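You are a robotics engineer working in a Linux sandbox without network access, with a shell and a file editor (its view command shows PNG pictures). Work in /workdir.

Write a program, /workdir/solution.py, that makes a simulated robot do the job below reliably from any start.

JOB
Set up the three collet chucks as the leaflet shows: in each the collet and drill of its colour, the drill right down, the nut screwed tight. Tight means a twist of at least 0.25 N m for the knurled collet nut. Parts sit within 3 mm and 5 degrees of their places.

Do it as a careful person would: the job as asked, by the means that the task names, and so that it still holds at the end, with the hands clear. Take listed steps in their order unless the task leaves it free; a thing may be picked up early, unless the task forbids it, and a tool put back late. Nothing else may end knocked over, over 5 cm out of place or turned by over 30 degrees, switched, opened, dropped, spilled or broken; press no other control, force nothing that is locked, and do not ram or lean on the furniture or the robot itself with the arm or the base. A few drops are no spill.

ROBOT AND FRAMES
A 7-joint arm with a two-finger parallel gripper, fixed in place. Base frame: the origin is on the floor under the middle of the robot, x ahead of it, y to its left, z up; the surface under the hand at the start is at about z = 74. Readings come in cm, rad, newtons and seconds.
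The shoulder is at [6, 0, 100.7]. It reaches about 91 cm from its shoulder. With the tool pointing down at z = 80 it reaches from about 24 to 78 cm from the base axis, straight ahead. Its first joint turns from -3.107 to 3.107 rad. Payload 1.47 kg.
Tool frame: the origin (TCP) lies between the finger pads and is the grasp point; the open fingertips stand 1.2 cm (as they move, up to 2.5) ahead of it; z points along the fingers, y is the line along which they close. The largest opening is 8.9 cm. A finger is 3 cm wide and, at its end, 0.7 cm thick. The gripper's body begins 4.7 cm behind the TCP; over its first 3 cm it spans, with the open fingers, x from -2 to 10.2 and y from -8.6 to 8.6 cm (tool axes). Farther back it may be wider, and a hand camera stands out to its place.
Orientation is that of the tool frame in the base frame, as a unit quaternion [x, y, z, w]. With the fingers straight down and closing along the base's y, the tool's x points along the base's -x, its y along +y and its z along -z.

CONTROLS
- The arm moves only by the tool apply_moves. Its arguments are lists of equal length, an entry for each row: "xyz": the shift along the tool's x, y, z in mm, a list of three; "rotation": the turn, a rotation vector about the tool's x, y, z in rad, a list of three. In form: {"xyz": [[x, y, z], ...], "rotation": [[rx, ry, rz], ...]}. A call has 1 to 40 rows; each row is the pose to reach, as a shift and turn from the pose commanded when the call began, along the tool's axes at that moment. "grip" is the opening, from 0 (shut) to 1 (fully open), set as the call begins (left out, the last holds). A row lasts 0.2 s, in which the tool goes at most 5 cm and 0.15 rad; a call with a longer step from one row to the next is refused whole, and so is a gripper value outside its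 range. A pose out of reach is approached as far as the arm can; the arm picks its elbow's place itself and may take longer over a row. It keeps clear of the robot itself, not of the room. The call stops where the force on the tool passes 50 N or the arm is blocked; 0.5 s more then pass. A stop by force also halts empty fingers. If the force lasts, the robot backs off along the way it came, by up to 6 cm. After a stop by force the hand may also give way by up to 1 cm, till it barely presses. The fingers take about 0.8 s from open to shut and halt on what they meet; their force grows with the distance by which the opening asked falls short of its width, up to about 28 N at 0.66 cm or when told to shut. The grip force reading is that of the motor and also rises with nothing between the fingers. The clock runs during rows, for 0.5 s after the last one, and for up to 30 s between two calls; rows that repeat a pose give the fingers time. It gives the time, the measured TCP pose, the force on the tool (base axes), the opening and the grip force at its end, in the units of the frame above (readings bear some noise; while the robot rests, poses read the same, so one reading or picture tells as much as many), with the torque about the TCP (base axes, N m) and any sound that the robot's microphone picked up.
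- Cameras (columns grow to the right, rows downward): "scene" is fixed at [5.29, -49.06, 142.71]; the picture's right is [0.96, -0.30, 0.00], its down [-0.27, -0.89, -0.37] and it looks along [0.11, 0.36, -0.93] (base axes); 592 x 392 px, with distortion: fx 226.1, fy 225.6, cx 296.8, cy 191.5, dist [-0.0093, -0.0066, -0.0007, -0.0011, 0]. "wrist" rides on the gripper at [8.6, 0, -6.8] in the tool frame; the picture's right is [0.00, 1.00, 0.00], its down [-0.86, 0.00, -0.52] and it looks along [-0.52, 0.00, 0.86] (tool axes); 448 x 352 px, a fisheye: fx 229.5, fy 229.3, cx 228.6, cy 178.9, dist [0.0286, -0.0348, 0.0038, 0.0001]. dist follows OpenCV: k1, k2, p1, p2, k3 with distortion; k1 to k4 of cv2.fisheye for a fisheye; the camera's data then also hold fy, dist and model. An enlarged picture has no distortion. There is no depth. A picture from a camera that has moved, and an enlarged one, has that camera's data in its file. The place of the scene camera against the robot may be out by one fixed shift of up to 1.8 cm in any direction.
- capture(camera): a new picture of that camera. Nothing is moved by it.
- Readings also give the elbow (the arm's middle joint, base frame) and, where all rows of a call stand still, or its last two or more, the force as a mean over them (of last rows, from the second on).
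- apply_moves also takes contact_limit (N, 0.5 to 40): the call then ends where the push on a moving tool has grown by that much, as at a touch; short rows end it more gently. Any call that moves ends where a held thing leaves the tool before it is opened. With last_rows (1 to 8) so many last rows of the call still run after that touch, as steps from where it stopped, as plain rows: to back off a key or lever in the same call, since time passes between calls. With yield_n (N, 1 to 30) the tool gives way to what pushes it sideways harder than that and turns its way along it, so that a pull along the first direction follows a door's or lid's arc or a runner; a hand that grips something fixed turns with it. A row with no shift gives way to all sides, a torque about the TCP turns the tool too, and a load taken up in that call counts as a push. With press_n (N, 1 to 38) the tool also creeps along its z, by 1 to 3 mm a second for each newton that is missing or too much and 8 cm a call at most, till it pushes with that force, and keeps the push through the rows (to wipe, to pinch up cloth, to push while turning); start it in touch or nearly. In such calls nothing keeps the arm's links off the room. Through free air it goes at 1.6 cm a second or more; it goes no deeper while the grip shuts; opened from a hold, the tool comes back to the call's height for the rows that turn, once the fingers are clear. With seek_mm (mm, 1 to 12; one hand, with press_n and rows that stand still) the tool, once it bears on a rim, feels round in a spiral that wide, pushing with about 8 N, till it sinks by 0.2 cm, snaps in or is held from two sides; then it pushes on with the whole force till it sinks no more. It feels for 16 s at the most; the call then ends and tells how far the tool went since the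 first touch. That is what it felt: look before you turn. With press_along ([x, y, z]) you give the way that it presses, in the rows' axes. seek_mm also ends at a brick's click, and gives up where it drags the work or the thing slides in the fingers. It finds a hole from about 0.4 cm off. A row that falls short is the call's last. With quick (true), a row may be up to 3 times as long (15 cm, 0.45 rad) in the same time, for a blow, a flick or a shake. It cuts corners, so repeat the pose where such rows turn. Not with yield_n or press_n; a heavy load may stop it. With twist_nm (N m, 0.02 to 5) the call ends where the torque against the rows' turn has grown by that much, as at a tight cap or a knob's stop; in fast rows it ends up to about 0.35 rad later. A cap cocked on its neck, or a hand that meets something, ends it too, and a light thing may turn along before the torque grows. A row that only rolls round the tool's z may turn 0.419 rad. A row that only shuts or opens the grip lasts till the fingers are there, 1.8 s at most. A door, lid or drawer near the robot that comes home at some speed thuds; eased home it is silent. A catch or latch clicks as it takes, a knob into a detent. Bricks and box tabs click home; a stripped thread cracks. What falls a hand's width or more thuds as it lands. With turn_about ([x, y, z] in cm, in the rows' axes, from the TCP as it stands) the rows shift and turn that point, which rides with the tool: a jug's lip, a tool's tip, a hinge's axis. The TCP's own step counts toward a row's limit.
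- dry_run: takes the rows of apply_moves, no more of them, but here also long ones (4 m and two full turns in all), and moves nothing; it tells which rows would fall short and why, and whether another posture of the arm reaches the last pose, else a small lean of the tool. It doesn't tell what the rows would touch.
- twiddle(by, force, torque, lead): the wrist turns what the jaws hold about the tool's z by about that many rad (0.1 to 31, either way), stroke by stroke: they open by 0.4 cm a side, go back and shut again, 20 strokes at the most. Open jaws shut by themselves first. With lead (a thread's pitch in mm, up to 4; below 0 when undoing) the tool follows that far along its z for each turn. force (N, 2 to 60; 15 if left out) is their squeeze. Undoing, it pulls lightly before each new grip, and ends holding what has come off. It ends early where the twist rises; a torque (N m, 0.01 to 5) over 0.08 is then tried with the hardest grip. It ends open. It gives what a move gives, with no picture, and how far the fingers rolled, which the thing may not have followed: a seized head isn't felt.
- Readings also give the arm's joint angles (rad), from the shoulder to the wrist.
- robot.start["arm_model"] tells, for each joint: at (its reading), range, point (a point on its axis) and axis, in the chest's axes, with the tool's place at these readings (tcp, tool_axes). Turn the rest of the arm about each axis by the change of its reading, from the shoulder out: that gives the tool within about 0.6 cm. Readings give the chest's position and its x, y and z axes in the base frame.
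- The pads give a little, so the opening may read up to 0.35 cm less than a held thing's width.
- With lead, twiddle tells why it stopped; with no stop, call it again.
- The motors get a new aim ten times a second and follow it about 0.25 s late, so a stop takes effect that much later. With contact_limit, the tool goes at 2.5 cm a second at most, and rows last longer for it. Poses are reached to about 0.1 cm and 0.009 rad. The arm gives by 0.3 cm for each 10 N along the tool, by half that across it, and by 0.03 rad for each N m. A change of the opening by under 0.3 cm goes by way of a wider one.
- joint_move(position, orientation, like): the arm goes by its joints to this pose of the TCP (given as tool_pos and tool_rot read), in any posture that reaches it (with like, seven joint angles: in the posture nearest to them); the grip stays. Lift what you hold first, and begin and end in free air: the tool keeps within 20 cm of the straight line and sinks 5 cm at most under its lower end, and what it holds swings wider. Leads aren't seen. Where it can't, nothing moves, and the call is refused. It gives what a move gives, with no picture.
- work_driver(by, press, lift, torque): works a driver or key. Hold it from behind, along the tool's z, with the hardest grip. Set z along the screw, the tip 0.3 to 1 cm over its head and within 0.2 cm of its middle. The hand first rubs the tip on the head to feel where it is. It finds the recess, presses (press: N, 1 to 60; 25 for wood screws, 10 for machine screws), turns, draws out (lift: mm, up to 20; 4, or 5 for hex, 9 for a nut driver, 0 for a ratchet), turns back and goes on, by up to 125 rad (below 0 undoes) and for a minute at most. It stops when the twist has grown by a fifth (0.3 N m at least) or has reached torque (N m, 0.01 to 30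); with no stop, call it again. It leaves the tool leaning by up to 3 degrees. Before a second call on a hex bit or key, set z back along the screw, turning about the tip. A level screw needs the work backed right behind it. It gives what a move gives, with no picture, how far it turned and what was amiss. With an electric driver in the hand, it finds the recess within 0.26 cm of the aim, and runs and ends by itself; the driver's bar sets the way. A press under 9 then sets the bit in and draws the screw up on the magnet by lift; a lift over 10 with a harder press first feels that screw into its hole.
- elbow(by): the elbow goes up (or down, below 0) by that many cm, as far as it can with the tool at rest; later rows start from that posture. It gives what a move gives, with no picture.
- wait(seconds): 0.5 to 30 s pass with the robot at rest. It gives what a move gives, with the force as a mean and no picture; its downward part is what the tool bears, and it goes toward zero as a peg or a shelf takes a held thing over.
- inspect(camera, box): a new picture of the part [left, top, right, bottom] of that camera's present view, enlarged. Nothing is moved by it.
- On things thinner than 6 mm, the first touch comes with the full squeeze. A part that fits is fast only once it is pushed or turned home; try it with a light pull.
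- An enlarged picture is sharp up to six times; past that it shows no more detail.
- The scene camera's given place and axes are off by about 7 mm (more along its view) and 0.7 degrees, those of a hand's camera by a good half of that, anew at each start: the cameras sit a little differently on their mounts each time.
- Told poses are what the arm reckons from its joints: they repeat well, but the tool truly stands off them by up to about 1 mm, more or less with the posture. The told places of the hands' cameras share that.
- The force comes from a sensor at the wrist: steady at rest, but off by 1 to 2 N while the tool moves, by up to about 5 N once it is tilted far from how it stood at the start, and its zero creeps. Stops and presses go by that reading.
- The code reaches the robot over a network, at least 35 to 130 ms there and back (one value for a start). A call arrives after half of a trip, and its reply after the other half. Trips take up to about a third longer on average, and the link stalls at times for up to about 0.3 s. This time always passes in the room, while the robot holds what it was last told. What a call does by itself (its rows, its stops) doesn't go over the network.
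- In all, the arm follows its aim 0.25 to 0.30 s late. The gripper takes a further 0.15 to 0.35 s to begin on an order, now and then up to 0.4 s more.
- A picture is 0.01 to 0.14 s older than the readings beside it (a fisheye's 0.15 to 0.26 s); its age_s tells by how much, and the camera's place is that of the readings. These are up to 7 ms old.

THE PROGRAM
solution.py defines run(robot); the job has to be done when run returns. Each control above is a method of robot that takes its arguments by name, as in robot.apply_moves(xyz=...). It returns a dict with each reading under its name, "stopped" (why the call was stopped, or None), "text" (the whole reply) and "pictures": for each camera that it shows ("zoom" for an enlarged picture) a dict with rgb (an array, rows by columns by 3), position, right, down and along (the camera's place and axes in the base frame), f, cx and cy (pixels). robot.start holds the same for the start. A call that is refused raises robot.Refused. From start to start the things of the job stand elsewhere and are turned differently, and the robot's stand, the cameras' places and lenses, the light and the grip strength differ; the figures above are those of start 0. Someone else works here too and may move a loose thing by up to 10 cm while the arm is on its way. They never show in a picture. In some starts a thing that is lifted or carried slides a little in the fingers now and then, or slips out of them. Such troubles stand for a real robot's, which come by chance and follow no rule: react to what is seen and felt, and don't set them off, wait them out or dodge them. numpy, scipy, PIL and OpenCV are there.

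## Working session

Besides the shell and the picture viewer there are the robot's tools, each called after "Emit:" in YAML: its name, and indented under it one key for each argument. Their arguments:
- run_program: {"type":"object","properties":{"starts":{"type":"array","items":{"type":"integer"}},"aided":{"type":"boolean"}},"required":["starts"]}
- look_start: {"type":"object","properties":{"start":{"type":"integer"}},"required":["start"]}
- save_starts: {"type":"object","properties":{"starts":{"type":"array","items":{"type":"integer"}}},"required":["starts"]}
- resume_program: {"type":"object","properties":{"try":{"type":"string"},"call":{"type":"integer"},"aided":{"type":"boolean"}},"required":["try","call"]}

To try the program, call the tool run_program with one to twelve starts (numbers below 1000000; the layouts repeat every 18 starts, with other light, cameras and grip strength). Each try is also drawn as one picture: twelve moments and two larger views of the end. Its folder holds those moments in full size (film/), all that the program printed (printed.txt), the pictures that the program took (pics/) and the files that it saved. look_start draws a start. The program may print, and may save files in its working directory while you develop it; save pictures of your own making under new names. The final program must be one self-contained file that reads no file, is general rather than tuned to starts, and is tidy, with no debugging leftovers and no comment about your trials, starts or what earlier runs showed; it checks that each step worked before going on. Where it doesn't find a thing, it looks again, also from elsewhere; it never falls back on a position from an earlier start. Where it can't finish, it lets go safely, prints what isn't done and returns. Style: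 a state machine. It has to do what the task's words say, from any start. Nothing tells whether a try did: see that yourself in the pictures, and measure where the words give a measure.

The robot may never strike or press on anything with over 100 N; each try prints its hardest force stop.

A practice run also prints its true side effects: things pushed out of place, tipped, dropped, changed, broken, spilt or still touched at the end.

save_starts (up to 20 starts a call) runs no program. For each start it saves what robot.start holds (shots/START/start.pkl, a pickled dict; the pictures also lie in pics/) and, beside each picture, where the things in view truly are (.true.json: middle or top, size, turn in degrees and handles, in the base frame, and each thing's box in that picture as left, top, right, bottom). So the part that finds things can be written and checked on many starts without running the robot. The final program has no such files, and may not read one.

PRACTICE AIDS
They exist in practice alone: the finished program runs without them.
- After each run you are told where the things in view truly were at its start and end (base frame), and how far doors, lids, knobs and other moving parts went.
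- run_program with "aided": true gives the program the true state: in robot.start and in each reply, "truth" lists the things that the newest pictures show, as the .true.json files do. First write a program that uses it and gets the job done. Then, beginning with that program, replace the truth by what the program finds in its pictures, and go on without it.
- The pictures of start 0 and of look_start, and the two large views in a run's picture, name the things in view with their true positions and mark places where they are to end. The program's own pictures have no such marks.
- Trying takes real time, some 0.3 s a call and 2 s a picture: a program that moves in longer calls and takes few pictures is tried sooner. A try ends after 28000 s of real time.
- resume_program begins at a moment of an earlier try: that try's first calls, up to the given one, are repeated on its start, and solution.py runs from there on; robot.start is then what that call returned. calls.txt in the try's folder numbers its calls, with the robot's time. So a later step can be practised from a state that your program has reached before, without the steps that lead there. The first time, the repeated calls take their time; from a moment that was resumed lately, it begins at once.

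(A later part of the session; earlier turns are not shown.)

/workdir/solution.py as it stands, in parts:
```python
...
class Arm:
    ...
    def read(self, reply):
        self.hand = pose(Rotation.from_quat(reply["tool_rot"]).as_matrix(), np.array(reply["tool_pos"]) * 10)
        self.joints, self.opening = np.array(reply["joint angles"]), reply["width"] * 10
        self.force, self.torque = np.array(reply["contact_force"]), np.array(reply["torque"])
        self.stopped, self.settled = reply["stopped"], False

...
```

Emit:
run_program:
  starts: [115,1201,2302,3403,4504,15605,26706,37807,148908,259009,370110,981211]

```text
start 115: the program ran to its end; ended at 827 s after 404 calls; force stops 0; side effects: none; picture: runs/042_start115/film.png
truly, at the start (base frame, cm): red-banded collet middle [51.8, 24.6, 76.0], turned 120.0 degrees; red-banded drill middle [56.7, -31.5, 79.3], turned -94.0 degrees; yellow-banded collet middle [47.5, 29.9, 76.0], turned -47.0 degrees; yellow-banded drill middle [57.5, -20.6, 79.9], turned -94.0 degrees; blue-banded collet middle [53.2, 18.4, 76.0], turned -56.0 degrees; blue-banded drill middle [57.1, -26.1, 80.4], turned -94.0 degrees; knurled collet nut middle [71.3, 3.7, 75.4], turned -45.0 degrees; knurled collet nut middle [69.7, 26.9, 75.4], turned 89.0 degrees; knurled collet nut middle [79.9, 34.4, 75.4], turned -79.0 degrees; drill stand middle [57.1, -26.1, 75.6], turned -94.0 degrees
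truly, at the end (base frame, cm): red-banded collet middle [61.0, 8.8, 83.2], turned 108.0 degrees; red-banded drill middle [61.0, 8.8, 85.9], turned -54.0 degrees; yellow-banded collet middle [61.0, 1.0, 83.2], turned -85.0 degrees; yellow-banded drill middle [61.1, 1.0, 86.5], turned -72.0 degrees; blue-banded collet middle [61.0, -6.9, 83.2], turned -76.0 degrees; blue-banded drill middle [61.0, -6.9, 87.0], turned -82.0 degrees; knurled collet nut middle [61.0, 8.8, 84.3], turned -61.0 degrees; knurled collet nut middle [61.0, 1.0, 84.3], turned 37.0 degrees; knurled collet nut middle [61.0, -6.8, 84.3], turned -27.0 degrees; drill stand middle [57.1, -26.0, 75.6], turned -94.0 degrees
All three chucks are set up and tight.

start 1201: the program ran to its end; ended at 873 s after 428 calls; force stops 0; side effects: none; picture: runs/042_start1201/film.png
truly, at the start (base frame, cm): red-banded collet middle [55.3, 21.1, 76.0], turned 33.0 degrees; red-banded drill middle [54.9, -45.1, 79.3], turned -127.0 degrees; yellow-banded collet middle [49.6, 33.6, 76.0], turned 162.0 degrees; yellow-banded drill middle [61.6, -36.3, 79.9], turned -127.0 degrees; blue-banded collet middle [41.9, 4.6, 76.0], turned 101.0 degrees; blue-banded drill middle [58.2, -40.7, 80.4], turned -127.0 degrees; knurled collet nut middle [70.8, -3.2, 75.4], turned -24.0 degrees; knurled collet nut middle [73.7, 4.6, 75.4], turned -51.0 degrees; knurled collet nut middle [75.0, 26.7, 75.4], turned -95.0 degrees; drill stand middle [58.2, -40.7, 75.6], turned -127.0 degrees
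truly, at the end (base frame, cm): red-banded drill middle [61.0, -1.2, 85.9], turned -92.0 degrees; yellow-banded drill middle [61.0, -9.0, 86.5], turned -102.0 degrees; blue-banded collet middle [61.0, -16.8, 83.2], turned 84.0 degrees; blue-banded drill middle [61.0, -16.8, 87.0], turned -114.0 degrees; knurled collet nut middle [61.0, -1.2, 84.3], turned -51.0 degrees; knurled collet nut middle [61.0, -9.0, 84.3], turned -85.0 degrees; knurled collet nut middle [61.0, -16.8, 84.3], turned -160.0 degrees
All three chucks are set up and tight.

start 2302: the program ran to its end; ended at 854 s after 414 calls; force stops 0; side effects: none; picture: runs/042_start2302/film.png
truly, at the start (base frame, cm): red-banded collet middle [43.7, 1.5, 76.0], turned -138.0 degrees; red-banded drill middle [56.3, -49.8, 79.3], turned -93.0 degrees; yellow-banded collet middle [39.2, 8.6, 76.0], turned -4.0 degrees; yellow-banded drill middle [56.9, -38.8, 79.9], turned -93.0 degrees; blue-banded collet middle [53.0, 0.7, 76.0], turned -164.0 degrees; blue-banded drill middle [56.6, -44.3, 80.4], turned -93.0 degrees; knurled collet nut middle [61.3, 5.4, 75.4], turned -72.0 degrees; knurled collet nut middle [74.8, 12.7, 75.4], turned 15.0 degrees; knurled collet nut middle [67.8, 23.3, 75.4], turned 117.0 degrees; drill stand middle [56.6, -44.3, 75.6], turned -93.0 degrees
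truly, at the end (base frame, cm): red-banded drill middle [61.0, -11.2, 85.9], turned -63.0 degrees; yellow-banded drill middle [61.0, -19.0, 86.5], turned -75.0 degrees; blue-banded collet middle [61.0, -26.8, 83.2], turned 166.0 degrees; blue-banded drill middle [61.0, -26.8, 87.0], turned -81.0 degrees; knurled collet nut middle [61.0, -11.2, 84.3], turned -107.0 degrees; knurled collet nut middle [61.0, -19.0, 84.3], turned -45.0 degrees; knurled collet nut middle [61.0, -26.8, 84.3], turned 52.0 degrees; drill stand middle [56.6, -44.3, 75.6], turned -93.0 degrees
All three chucks are set up and tight.

start 3403: the program ran to its end; ended at 1105 s after 584 calls; force stops 0; side effects: none; picture: runs/042_start3403/film.png
truly, at the start (base frame, cm): red-banded collet middle [56.0, 13.5, 76.0], turned -154.0 degrees; red-banded drill middle [59.5, -49.4, 79.3], turned -55.0 degrees; yellow-banded collet middle [64.4, 16.1, 76.0], turned -160.0 degrees; yellow-banded drill middle [53.2, -40.4, 79.9], turned -55.0 degrees; blue-banded collet middle [59.4, 0.8, 76.0], turned -96.0 degrees; blue-banded drill middle [56.3, -44.9, 80.4], turned -55.0 degrees; knurled collet nut middle [73.2, -0.6, 75.4], turned -140.0 degrees; knurled collet nut middle [73.2, 8.7, 75.4], turned 16.0 degrees; knurled collet nut middle [63.5, 24.5, 75.4], turned -117.0 degrees; drill stand middle [56.3, -44.9, 75.6], turned -55.0 degrees
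truly, at the end (base frame, cm): red-banded drill middle [61.0, -11.2, 85.9], turned -35.0 degrees; yellow-banded drill middle [61.0, -19.0, 86.5], turned -34.0 degrees; blue-banded collet middle [61.0, -26.8, 83.2], turned -120.0 degrees; blue-banded drill middle [61.1, -26.8, 87.0], turned -38.0 degrees; knurled collet nut middle [61.0, -11.2, 84.3], turned -169.0 degrees; knurled collet nut middle [61.0, -19.0, 84.3], turned -45.0 degrees; knurled collet nut middle [61.0, -26.8, 84.3], turned 177.0 degrees; drill stand middle [56.4, -44.7, 75.6], turned -55.0 degrees
The red collet isn't in the fingers; looking for it again.
The yellow collet isn't in the fingers; looking for it again.
The blue drill isn't in the fingers; looking for it again.
All three chucks are set up and tight.

start 4504: the program ran to its end; ended at 1268 s after 631 calls; force stops 0; side effects: none; picture: runs/042_start4504/film.png
truly, at the start (base frame, cm): red-banded collet middle [29.8, -38.8, 76.0], turned -71.0 degrees; red-banded drill middle [-2.4, -79.2, 79.3], turned -149.0 degrees; yellow-banded collet middle [48.2, -28.1, 76.0], turned -139.0 degrees; yellow-banded drill middle [7.0, -73.6, 79.9], turned -149.0 degrees; blue-banded collet middle [35.8, -34.7, 76.0], turned 125.0 degrees; blue-banded drill middle [2.3, -76.4, 80.4], turned -149.0 degrees; knurled collet nut middle [45.4, -35.7, 75.4], turned -87.0 degrees; knurled collet nut middle [53.7, -42.4, 75.4], turned -99.0 degrees; knurled collet nut middle [59.1, -26.7, 75.4], turned -155.0 degrees
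truly, at the end (base frame, cm): red-banded drill middle [35.2, -51.1, 85.9], turned -97.0 degrees; yellow-banded collet middle [29.7, -56.5, 83.2], turned -169.0 degrees; yellow-banded drill middle [29.7, -56.5, 86.5], turned -130.0 degrees; blue-banded collet middle [24.2, -62.1, 83.2], turned 134.0 degrees; blue-banded drill middle [24.1, -62.1, 87.0], turned 167.0 degrees; knurled collet nut middle [35.2, -51.1, 84.3], turned -126.0 degrees; knurled collet nut middle [29.7, -56.6, 84.3], turned -138.0 degrees; knurled collet nut middle [24.2, -62.1, 84.3], turned 148.0 degrees
The red collet isn't in the fingers; looking for it again.
The blue collet isn't in the fingers; looking for it again.
The blue drill isn't in the fingers; looking for it again.
The nut isn't in the fingers; looking for it again.
The nut isn't in the fingers; looking for it again.
All three chucks are set up and tight.

start 15605: the program ran to its end; ended at 840 s after 376 calls; force stops 0; side effects: none; picture: runs/042_start15605/film.png
truly, at the start (base frame, cm): red-banded collet middle [49.3, 27.3, 76.0], turned 97.0 degrees; red-banded drill middle [76.3, -29.1, 79.3], turned -53.0 degrees; yellow-banded collet middle [63.0, 25.9, 76.0], turned 78.0 degrees; yellow-banded drill middle [69.8, -20.3, 79.9], turned -53.0 degrees; blue-banded collet middle [67.1, 19.9, 76.0], turned 174.0 degrees; blue-banded drill middle [73.0, -24.7, 80.4], turned -53.0 degrees; knurled collet nut middle [76.8, 4.4, 75.4], turned 115.0 degrees; knurled collet nut middle [84.0, 22.4, 75.4], turned 32.0 degrees; knurled collet nut middle [70.1, 27.7, 75.4], turned -81.0 degrees
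truly, at the end (base frame, cm): red-banded collet middle [61.0, 8.7, 83.2], turned 76.0 degrees; red-banded drill middle [61.0, 8.7, 85.9], turned -26.0 degrees; yellow-banded collet middle [61.0, 1.0, 83.2], turned 54.0 degrees; yellow-banded drill middle [61.0, 1.0, 86.5], turned -41.0 degrees; blue-banded collet middle [61.0, -6.8, 83.2], turned 150.0 degrees; blue-banded drill middle [61.0, -6.8, 87.0], turned -37.0 degrees; knurled collet nut middle [61.0, 8.8, 84.3], turned 111.0 degrees; knurled collet nut middle [61.0, -6.8, 84.3], turned 105.0 degrees; knurled collet nut middle [61.0, 1.0, 84.3], turned -147.0 degrees
All three chucks are set up and tight.

start 26706: the program ran to its end; ended at 891 s after 425 calls; force stops 0; side effects: none; picture: runs/042_start26706/film.png
truly, at the start (base frame, cm): red-banded collet middle [43.1, -24.1, 76.0], turned -57.0 degrees; red-banded drill middle [0.3, -79.5, 79.3], turned -106.0 degrees; yellow-banded collet middle [52.6, -23.5, 76.0], turned 105.0 degrees; yellow-banded drill middle [3.3, -68.9, 79.9], turned -106.0 degrees; blue-banded collet middle [50.5, -43.3, 76.0], turned 112.0 degrees; blue-banded drill middle [1.8, -74.2, 80.4], turned -106.0 degrees; knurled collet nut middle [43.4, -57.9, 75.4], turned 163.0 degrees; knurled collet nut middle [58.4, -45.3, 75.4], turned 177.0 degrees; knurled collet nut middle [66.0, -36.2, 75.4], turned -149.0 degrees
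truly, at the end (base frame, cm): red-banded drill middle [35.2, -51.1, 85.9], turned -119.0 degrees; yellow-banded drill middle [29.7, -56.6, 86.5], turned -86.0 degrees; blue-banded collet middle [24.2, -62.1, 83.2], turned 90.0 degrees; blue-banded drill middle [24.2, -62.1, 87.0], turned -80.0 degrees; knurled collet nut middle [35.2, -51.1, 84.3], turned 138.0 degrees; knurled collet nut middle [29.7, -56.6, 84.3], turned 140.0 degrees; knurled collet nut middle [24.2, -62.1, 84.3], turned 149.0 degrees
All three chucks are set up and tight.

start 37807: the program ran to its end; ended at 1030 s after 509 calls; force stops 0; side effects: none; picture: runs/042_start37807/film.png
truly, at the start (base frame, cm): red-banded collet middle [51.8, 24.6, 76.0], turned 120.0 degrees; red-banded drill middle [56.7, -31.5, 79.3], turned -94.0 degrees; yellow-banded collet middle [47.5, 29.9, 76.0], turned -47.0 degrees; yellow-banded drill middle [57.5, -20.6, 79.9], turned -94.0 degrees; blue-banded collet middle [53.2, 18.4, 76.0], turned -56.0 degrees; blue-banded drill middle [57.1, -26.1, 80.4], turned -94.0 degrees; knurled collet nut middle [71.3, 3.7, 75.4], turned -45.0 degrees; knurled collet nut middle [69.7, 26.9, 75.4], turned 89.0 degrees; knurled collet nut middle [79.9, 34.4, 75.4], turned -79.0 degrees; drill stand middle [57.1, -26.1, 75.6], turned -94.0 degrees
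truly, at the end (base frame, cm): red-banded collet middle [61.0, 8.7, 83.2], turned 96.0 degrees; red-banded drill middle [61.0, 8.7, 85.9], turned -56.0 degrees; yellow-banded collet middle [61.0, 0.9, 83.2], turned -73.0 degrees; yellow-banded drill middle [61.0, 0.9, 86.5], turned -76.0 degrees; blue-banded collet middle [61.0, -6.8, 83.2], turned -96.0 degrees; blue-banded drill middle [61.0, -6.8, 87.0], turned -75.0 degrees; knurled collet nut middle [61.0, 8.8, 84.3], turned -59.0 degrees; knurled collet nut middle [61.0, 1.0, 84.3], turned 49.0 degrees; knurled collet nut middle [61.0, -6.8, 84.3], turned -27.0 degrees; drill stand middle [57.0, -26.0, 75.6], turned -94.0 degrees
The yellow collet isn't in the fingers; looking for it again.
The blue collet isn't in the fingers; looking for it again.
All three chucks are set up and tight.

start 148908: the program ran to its end; ended at 1025 s after 494 calls; force stops 0; side effects: none; picture: runs/042_start148908/film.png
truly, at the start (base frame, cm): red-banded collet middle [43.1, -24.1, 76.0], turned -57.0 degrees; red-banded drill middle [0.3, -79.5, 79.3], turned -106.0 degrees; yellow-banded collet middle [52.6, -23.5, 76.0], turned 105.0 degrees; yellow-banded drill middle [3.3, -68.9, 79.9], turned -106.0 degrees; blue-banded collet middle [50.5, -43.3, 76.0], turned 112.0 degrees; blue-banded drill middle [1.8, -74.2, 80.4], turned -106.0 degrees; knurled collet nut middle [43.4, -57.9, 75.4], turned 163.0 degrees; knurled collet nut middle [58.4, -45.3, 75.4], turned 177.0 degrees; knurled collet nut middle [66.0, -36.2, 75.4], turned -149.0 degrees
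truly, at the end (base frame, cm): red-banded drill middle [35.2, -51.0, 85.9], turned -122.0 degrees; yellow-banded drill middle [29.7, -56.6, 86.5], turned -79.0 degrees; blue-banded collet middle [24.2, -62.1, 83.2], turned 81.0 degrees; blue-banded drill middle [24.2, -62.1, 87.0], turned -88.0 degrees; knurled collet nut middle [35.2, -51.1, 84.3], turned 144.0 degrees; knurled collet nut middle [29.7, -56.6, 84.3], turned 111.0 degrees; knurled collet nut middle [24.2, -62.1, 84.3], turned 147.0 degrees
All three chucks are set up and tight.

start 259009: the program ran to its end; ended at 793 s after 364 calls; force stops 0; side effects: none; picture: runs/042_start259009/film.png
truly, at the start (base frame, cm): red-banded collet middle [51.8, 24.6, 76.0], turned 120.0 degrees; red-banded drill middle [56.7, -31.5, 79.3], turned -94.0 degrees; yellow-banded collet middle [47.4, 29.9, 76.0], turned -47.0 degrees; yellow-banded drill middle [57.5, -20.5, 79.9], turned -94.0 degrees; blue-banded collet middle [53.2, 18.4, 76.0], turned -56.0 degrees; blue-banded drill middle [57.1, -26.0, 80.4], turned -94.0 degrees; knurled collet nut middle [71.3, 3.7, 75.4], turned -45.0 degrees; knurled collet nut middle [69.7, 26.9, 75.4], turned 89.0 degrees; knurled collet nut middle [79.9, 34.5, 75.4], turned -79.0 degrees
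truly, at the end (base frame, cm): red-banded collet middle [61.0, 8.8, 83.2], turned 98.0 degrees; red-banded drill middle [61.0, 8.7, 85.9], turned -54.0 degrees; yellow-banded collet middle [61.0, 1.0, 83.2], turned -74.0 degrees; yellow-banded drill middle [61.1, 1.0, 86.5], turned -71.0 degrees; blue-banded collet middle [61.0, -6.8, 83.2], turned -87.0 degrees; blue-banded drill middle [61.0, -6.8, 87.0], turned -74.0 degrees; knurled collet nut middle [61.0, 8.8, 84.3], turned -56.0 degrees; knurled collet nut middle [61.0, 1.0, 84.3], turned 49.0 degrees; knurled collet nut middle [61.0, -6.8, 84.3], turned -31.0 degrees; drill stand middle [57.1, -26.0, 75.6], turned -94.0 degrees
All three chucks are set up and tight.

start 370110: the program ran to its end; ended at 908 s after 437 calls; force stops 0; side effects: none; picture: runs/042_start370110/film.png
truly, at the start (base frame, cm): red-banded collet middle [43.1, -24.1, 76.0], turned -57.0 degrees; red-banded drill middle [0.3, -79.5, 79.3], turned -106.0 degrees; yellow-banded collet middle [52.6, -23.5, 76.0], turned 105.0 degrees; yellow-banded drill middle [3.3, -68.9, 79.9], turned -106.0 degrees; blue-banded collet middle [50.5, -43.3, 76.0], turned 112.0 degrees; blue-banded drill middle [1.8, -74.2, 80.4], turned -106.0 degrees; knurled collet nut middle [43.4, -57.9, 75.4], turned 163.0 degrees; knurled collet nut middle [58.4, -45.3, 75.4], turned 177.0 degrees; knurled collet nut middle [66.0, -36.2, 75.4], turned -149.0 degrees
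truly, at the end (base frame, cm): red-banded drill middle [35.2, -51.1, 85.9], turned -119.0 degrees; yellow-banded collet middle [29.7, -56.6, 83.2], turned 62.0 degrees; yellow-banded drill middle [29.7, -56.6, 86.5], turned -85.0 degrees; blue-banded collet middle [24.2, -62.1, 83.2], turned 88.0 degrees; blue-banded drill middle [24.2, -62.1, 87.0], turned -86.0 degrees; knurled collet nut middle [35.2, -51.1, 84.3], turned 133.0 degrees; knurled collet nut middle [29.7, -56.6, 84.3], turned 123.0 degrees; knurled collet nut middle [24.2, -62.1, 84.3], turned 142.0 degrees
All three chucks are set up and tight.

start 981211: the program ran to its end; ended at 836 s after 391 calls; force stops 0; side effects: none; picture: runs/042_start981211/film.png
truly, at the start (base frame, cm): red-banded collet middle [55.3, 21.1, 76.0], turned 33.0 degrees; red-banded drill middle [54.9, -45.1, 79.3], turned -127.0 degrees; yellow-banded collet middle [49.6, 33.6, 76.0], turned 162.0 degrees; yellow-banded drill middle [61.6, -36.3, 79.9], turned -127.0 degrees; blue-banded collet middle [41.9, 4.6, 76.0], turned 101.0 degrees; blue-banded drill middle [58.2, -40.7, 80.4], turned -127.0 degrees; knurled collet nut middle [70.8, -3.2, 75.4], turned -24.0 degrees; knurled collet nut middle [73.7, 4.6, 75.4], turned -51.0 degrees; knurled collet nut middle [75.0, 26.7, 75.4], turned -95.0 degrees
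truly, at the end (base frame, cm): red-banded drill middle [61.0, -1.3, 85.9], turned -90.0 degrees; yellow-banded drill middle [61.1, -9.0, 86.5], turned -99.0 degrees; blue-banded collet middle [61.0, -16.8, 83.2], turned 86.0 degrees; blue-banded drill middle [61.0, -16.8, 87.0], turned -110.0 degrees; knurled collet nut middle [61.0, -1.2, 84.3], turned -48.0 degrees; knurled collet nut middle [61.0, -9.0, 84.3], turned -91.0 degrees; knurled collet nut middle [61.0, -16.8, 84.3], turned -156.0 degrees
All three chucks are set up and tight.
```

```bash
cd /workdir && md5sum solution.py && wc -l solution.py && python -c "import ast;ast.parse(open('solution.py').read())" && grep -n "open(\|pickle\|np.load\|imwrite\|truth" solution.py; ls -d runs/042_*; tail -3 mem.txt; for s in 3403 4504 37807; do echo == $s; cat runs/042_start$s/printed.txt | head -40; done
```

```text
6a69cffe6291bd000a830392a61aedab  solution.py
1962 solution.py
runs/042_start115
runs/042_start1201
runs/042_start148908
runs/042_start15605
runs/042_start2302
runs/042_start259009
runs/042_start26706
runs/042_start3403
runs/042_start370110
runs/042_start37807
runs/042_start4504
runs/042_start981211
bash: line 197: setsid: command not found
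== 3403
The red collet isn't in the fingers; looking for it again.
The yellow collet isn't in the fingers; looking for it again.
The blue drill isn't in the fingers; looking for it again.
All three chucks are set up and tight.
== 4504
The red collet isn't in the fingers; looking for it again.
The blue collet isn't in the fingers; looking for it again.
The blue drill isn't in the fingers; looking for it again.
The nut isn't in the fingers; looking for it again.
The nut isn't in the fingers; looking for it again.
All three chucks are set up and tight.
== 37807
The yellow collet isn't in the fingers; looking for it again.
The blue collet isn't in the fingers; looking for it again.
All three chucks are set up and tight.
```

View /workdir/runs/042_start4504/film.png

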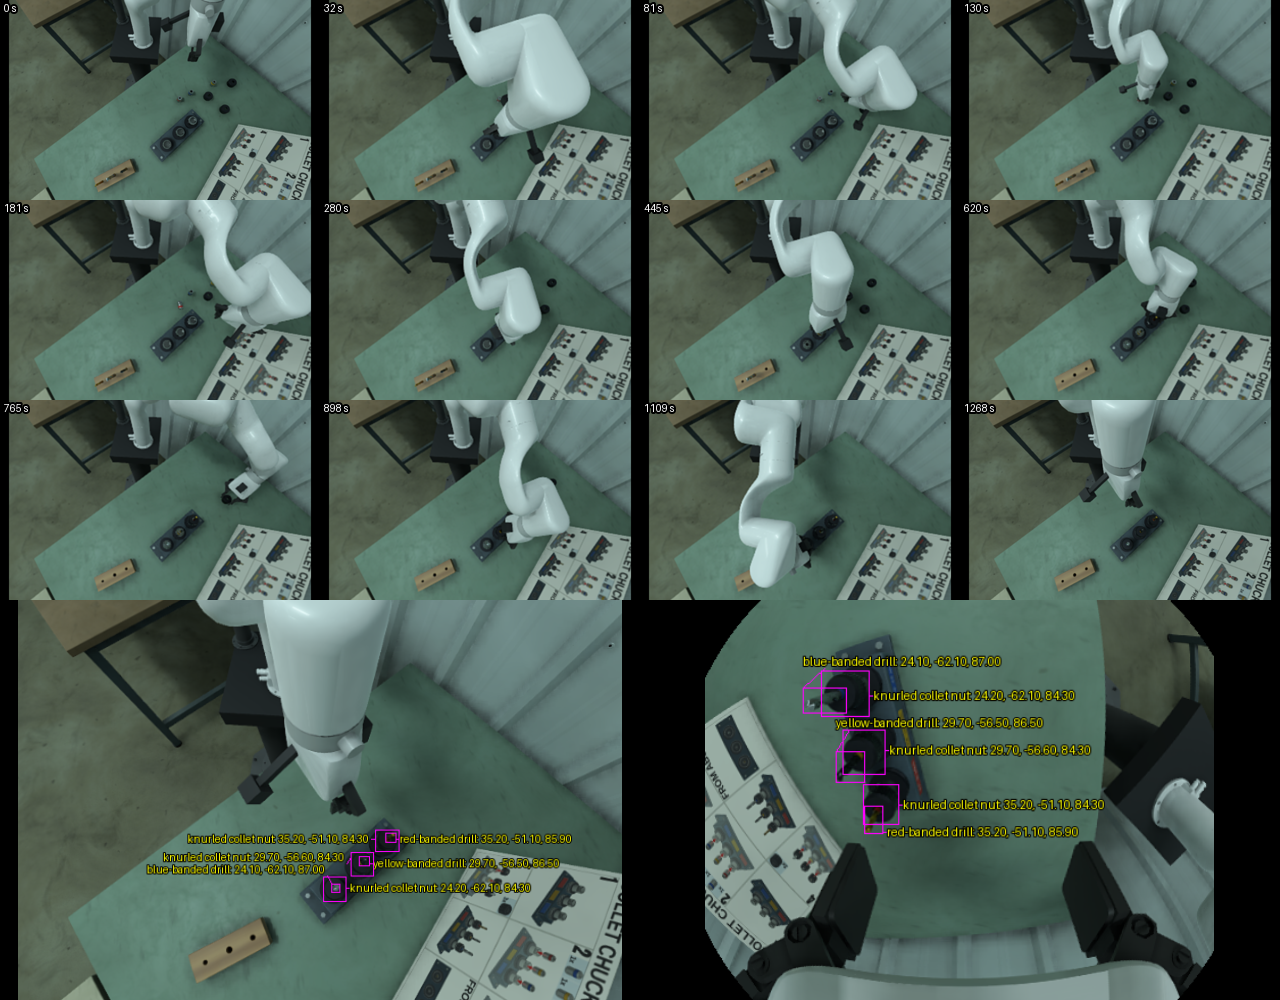

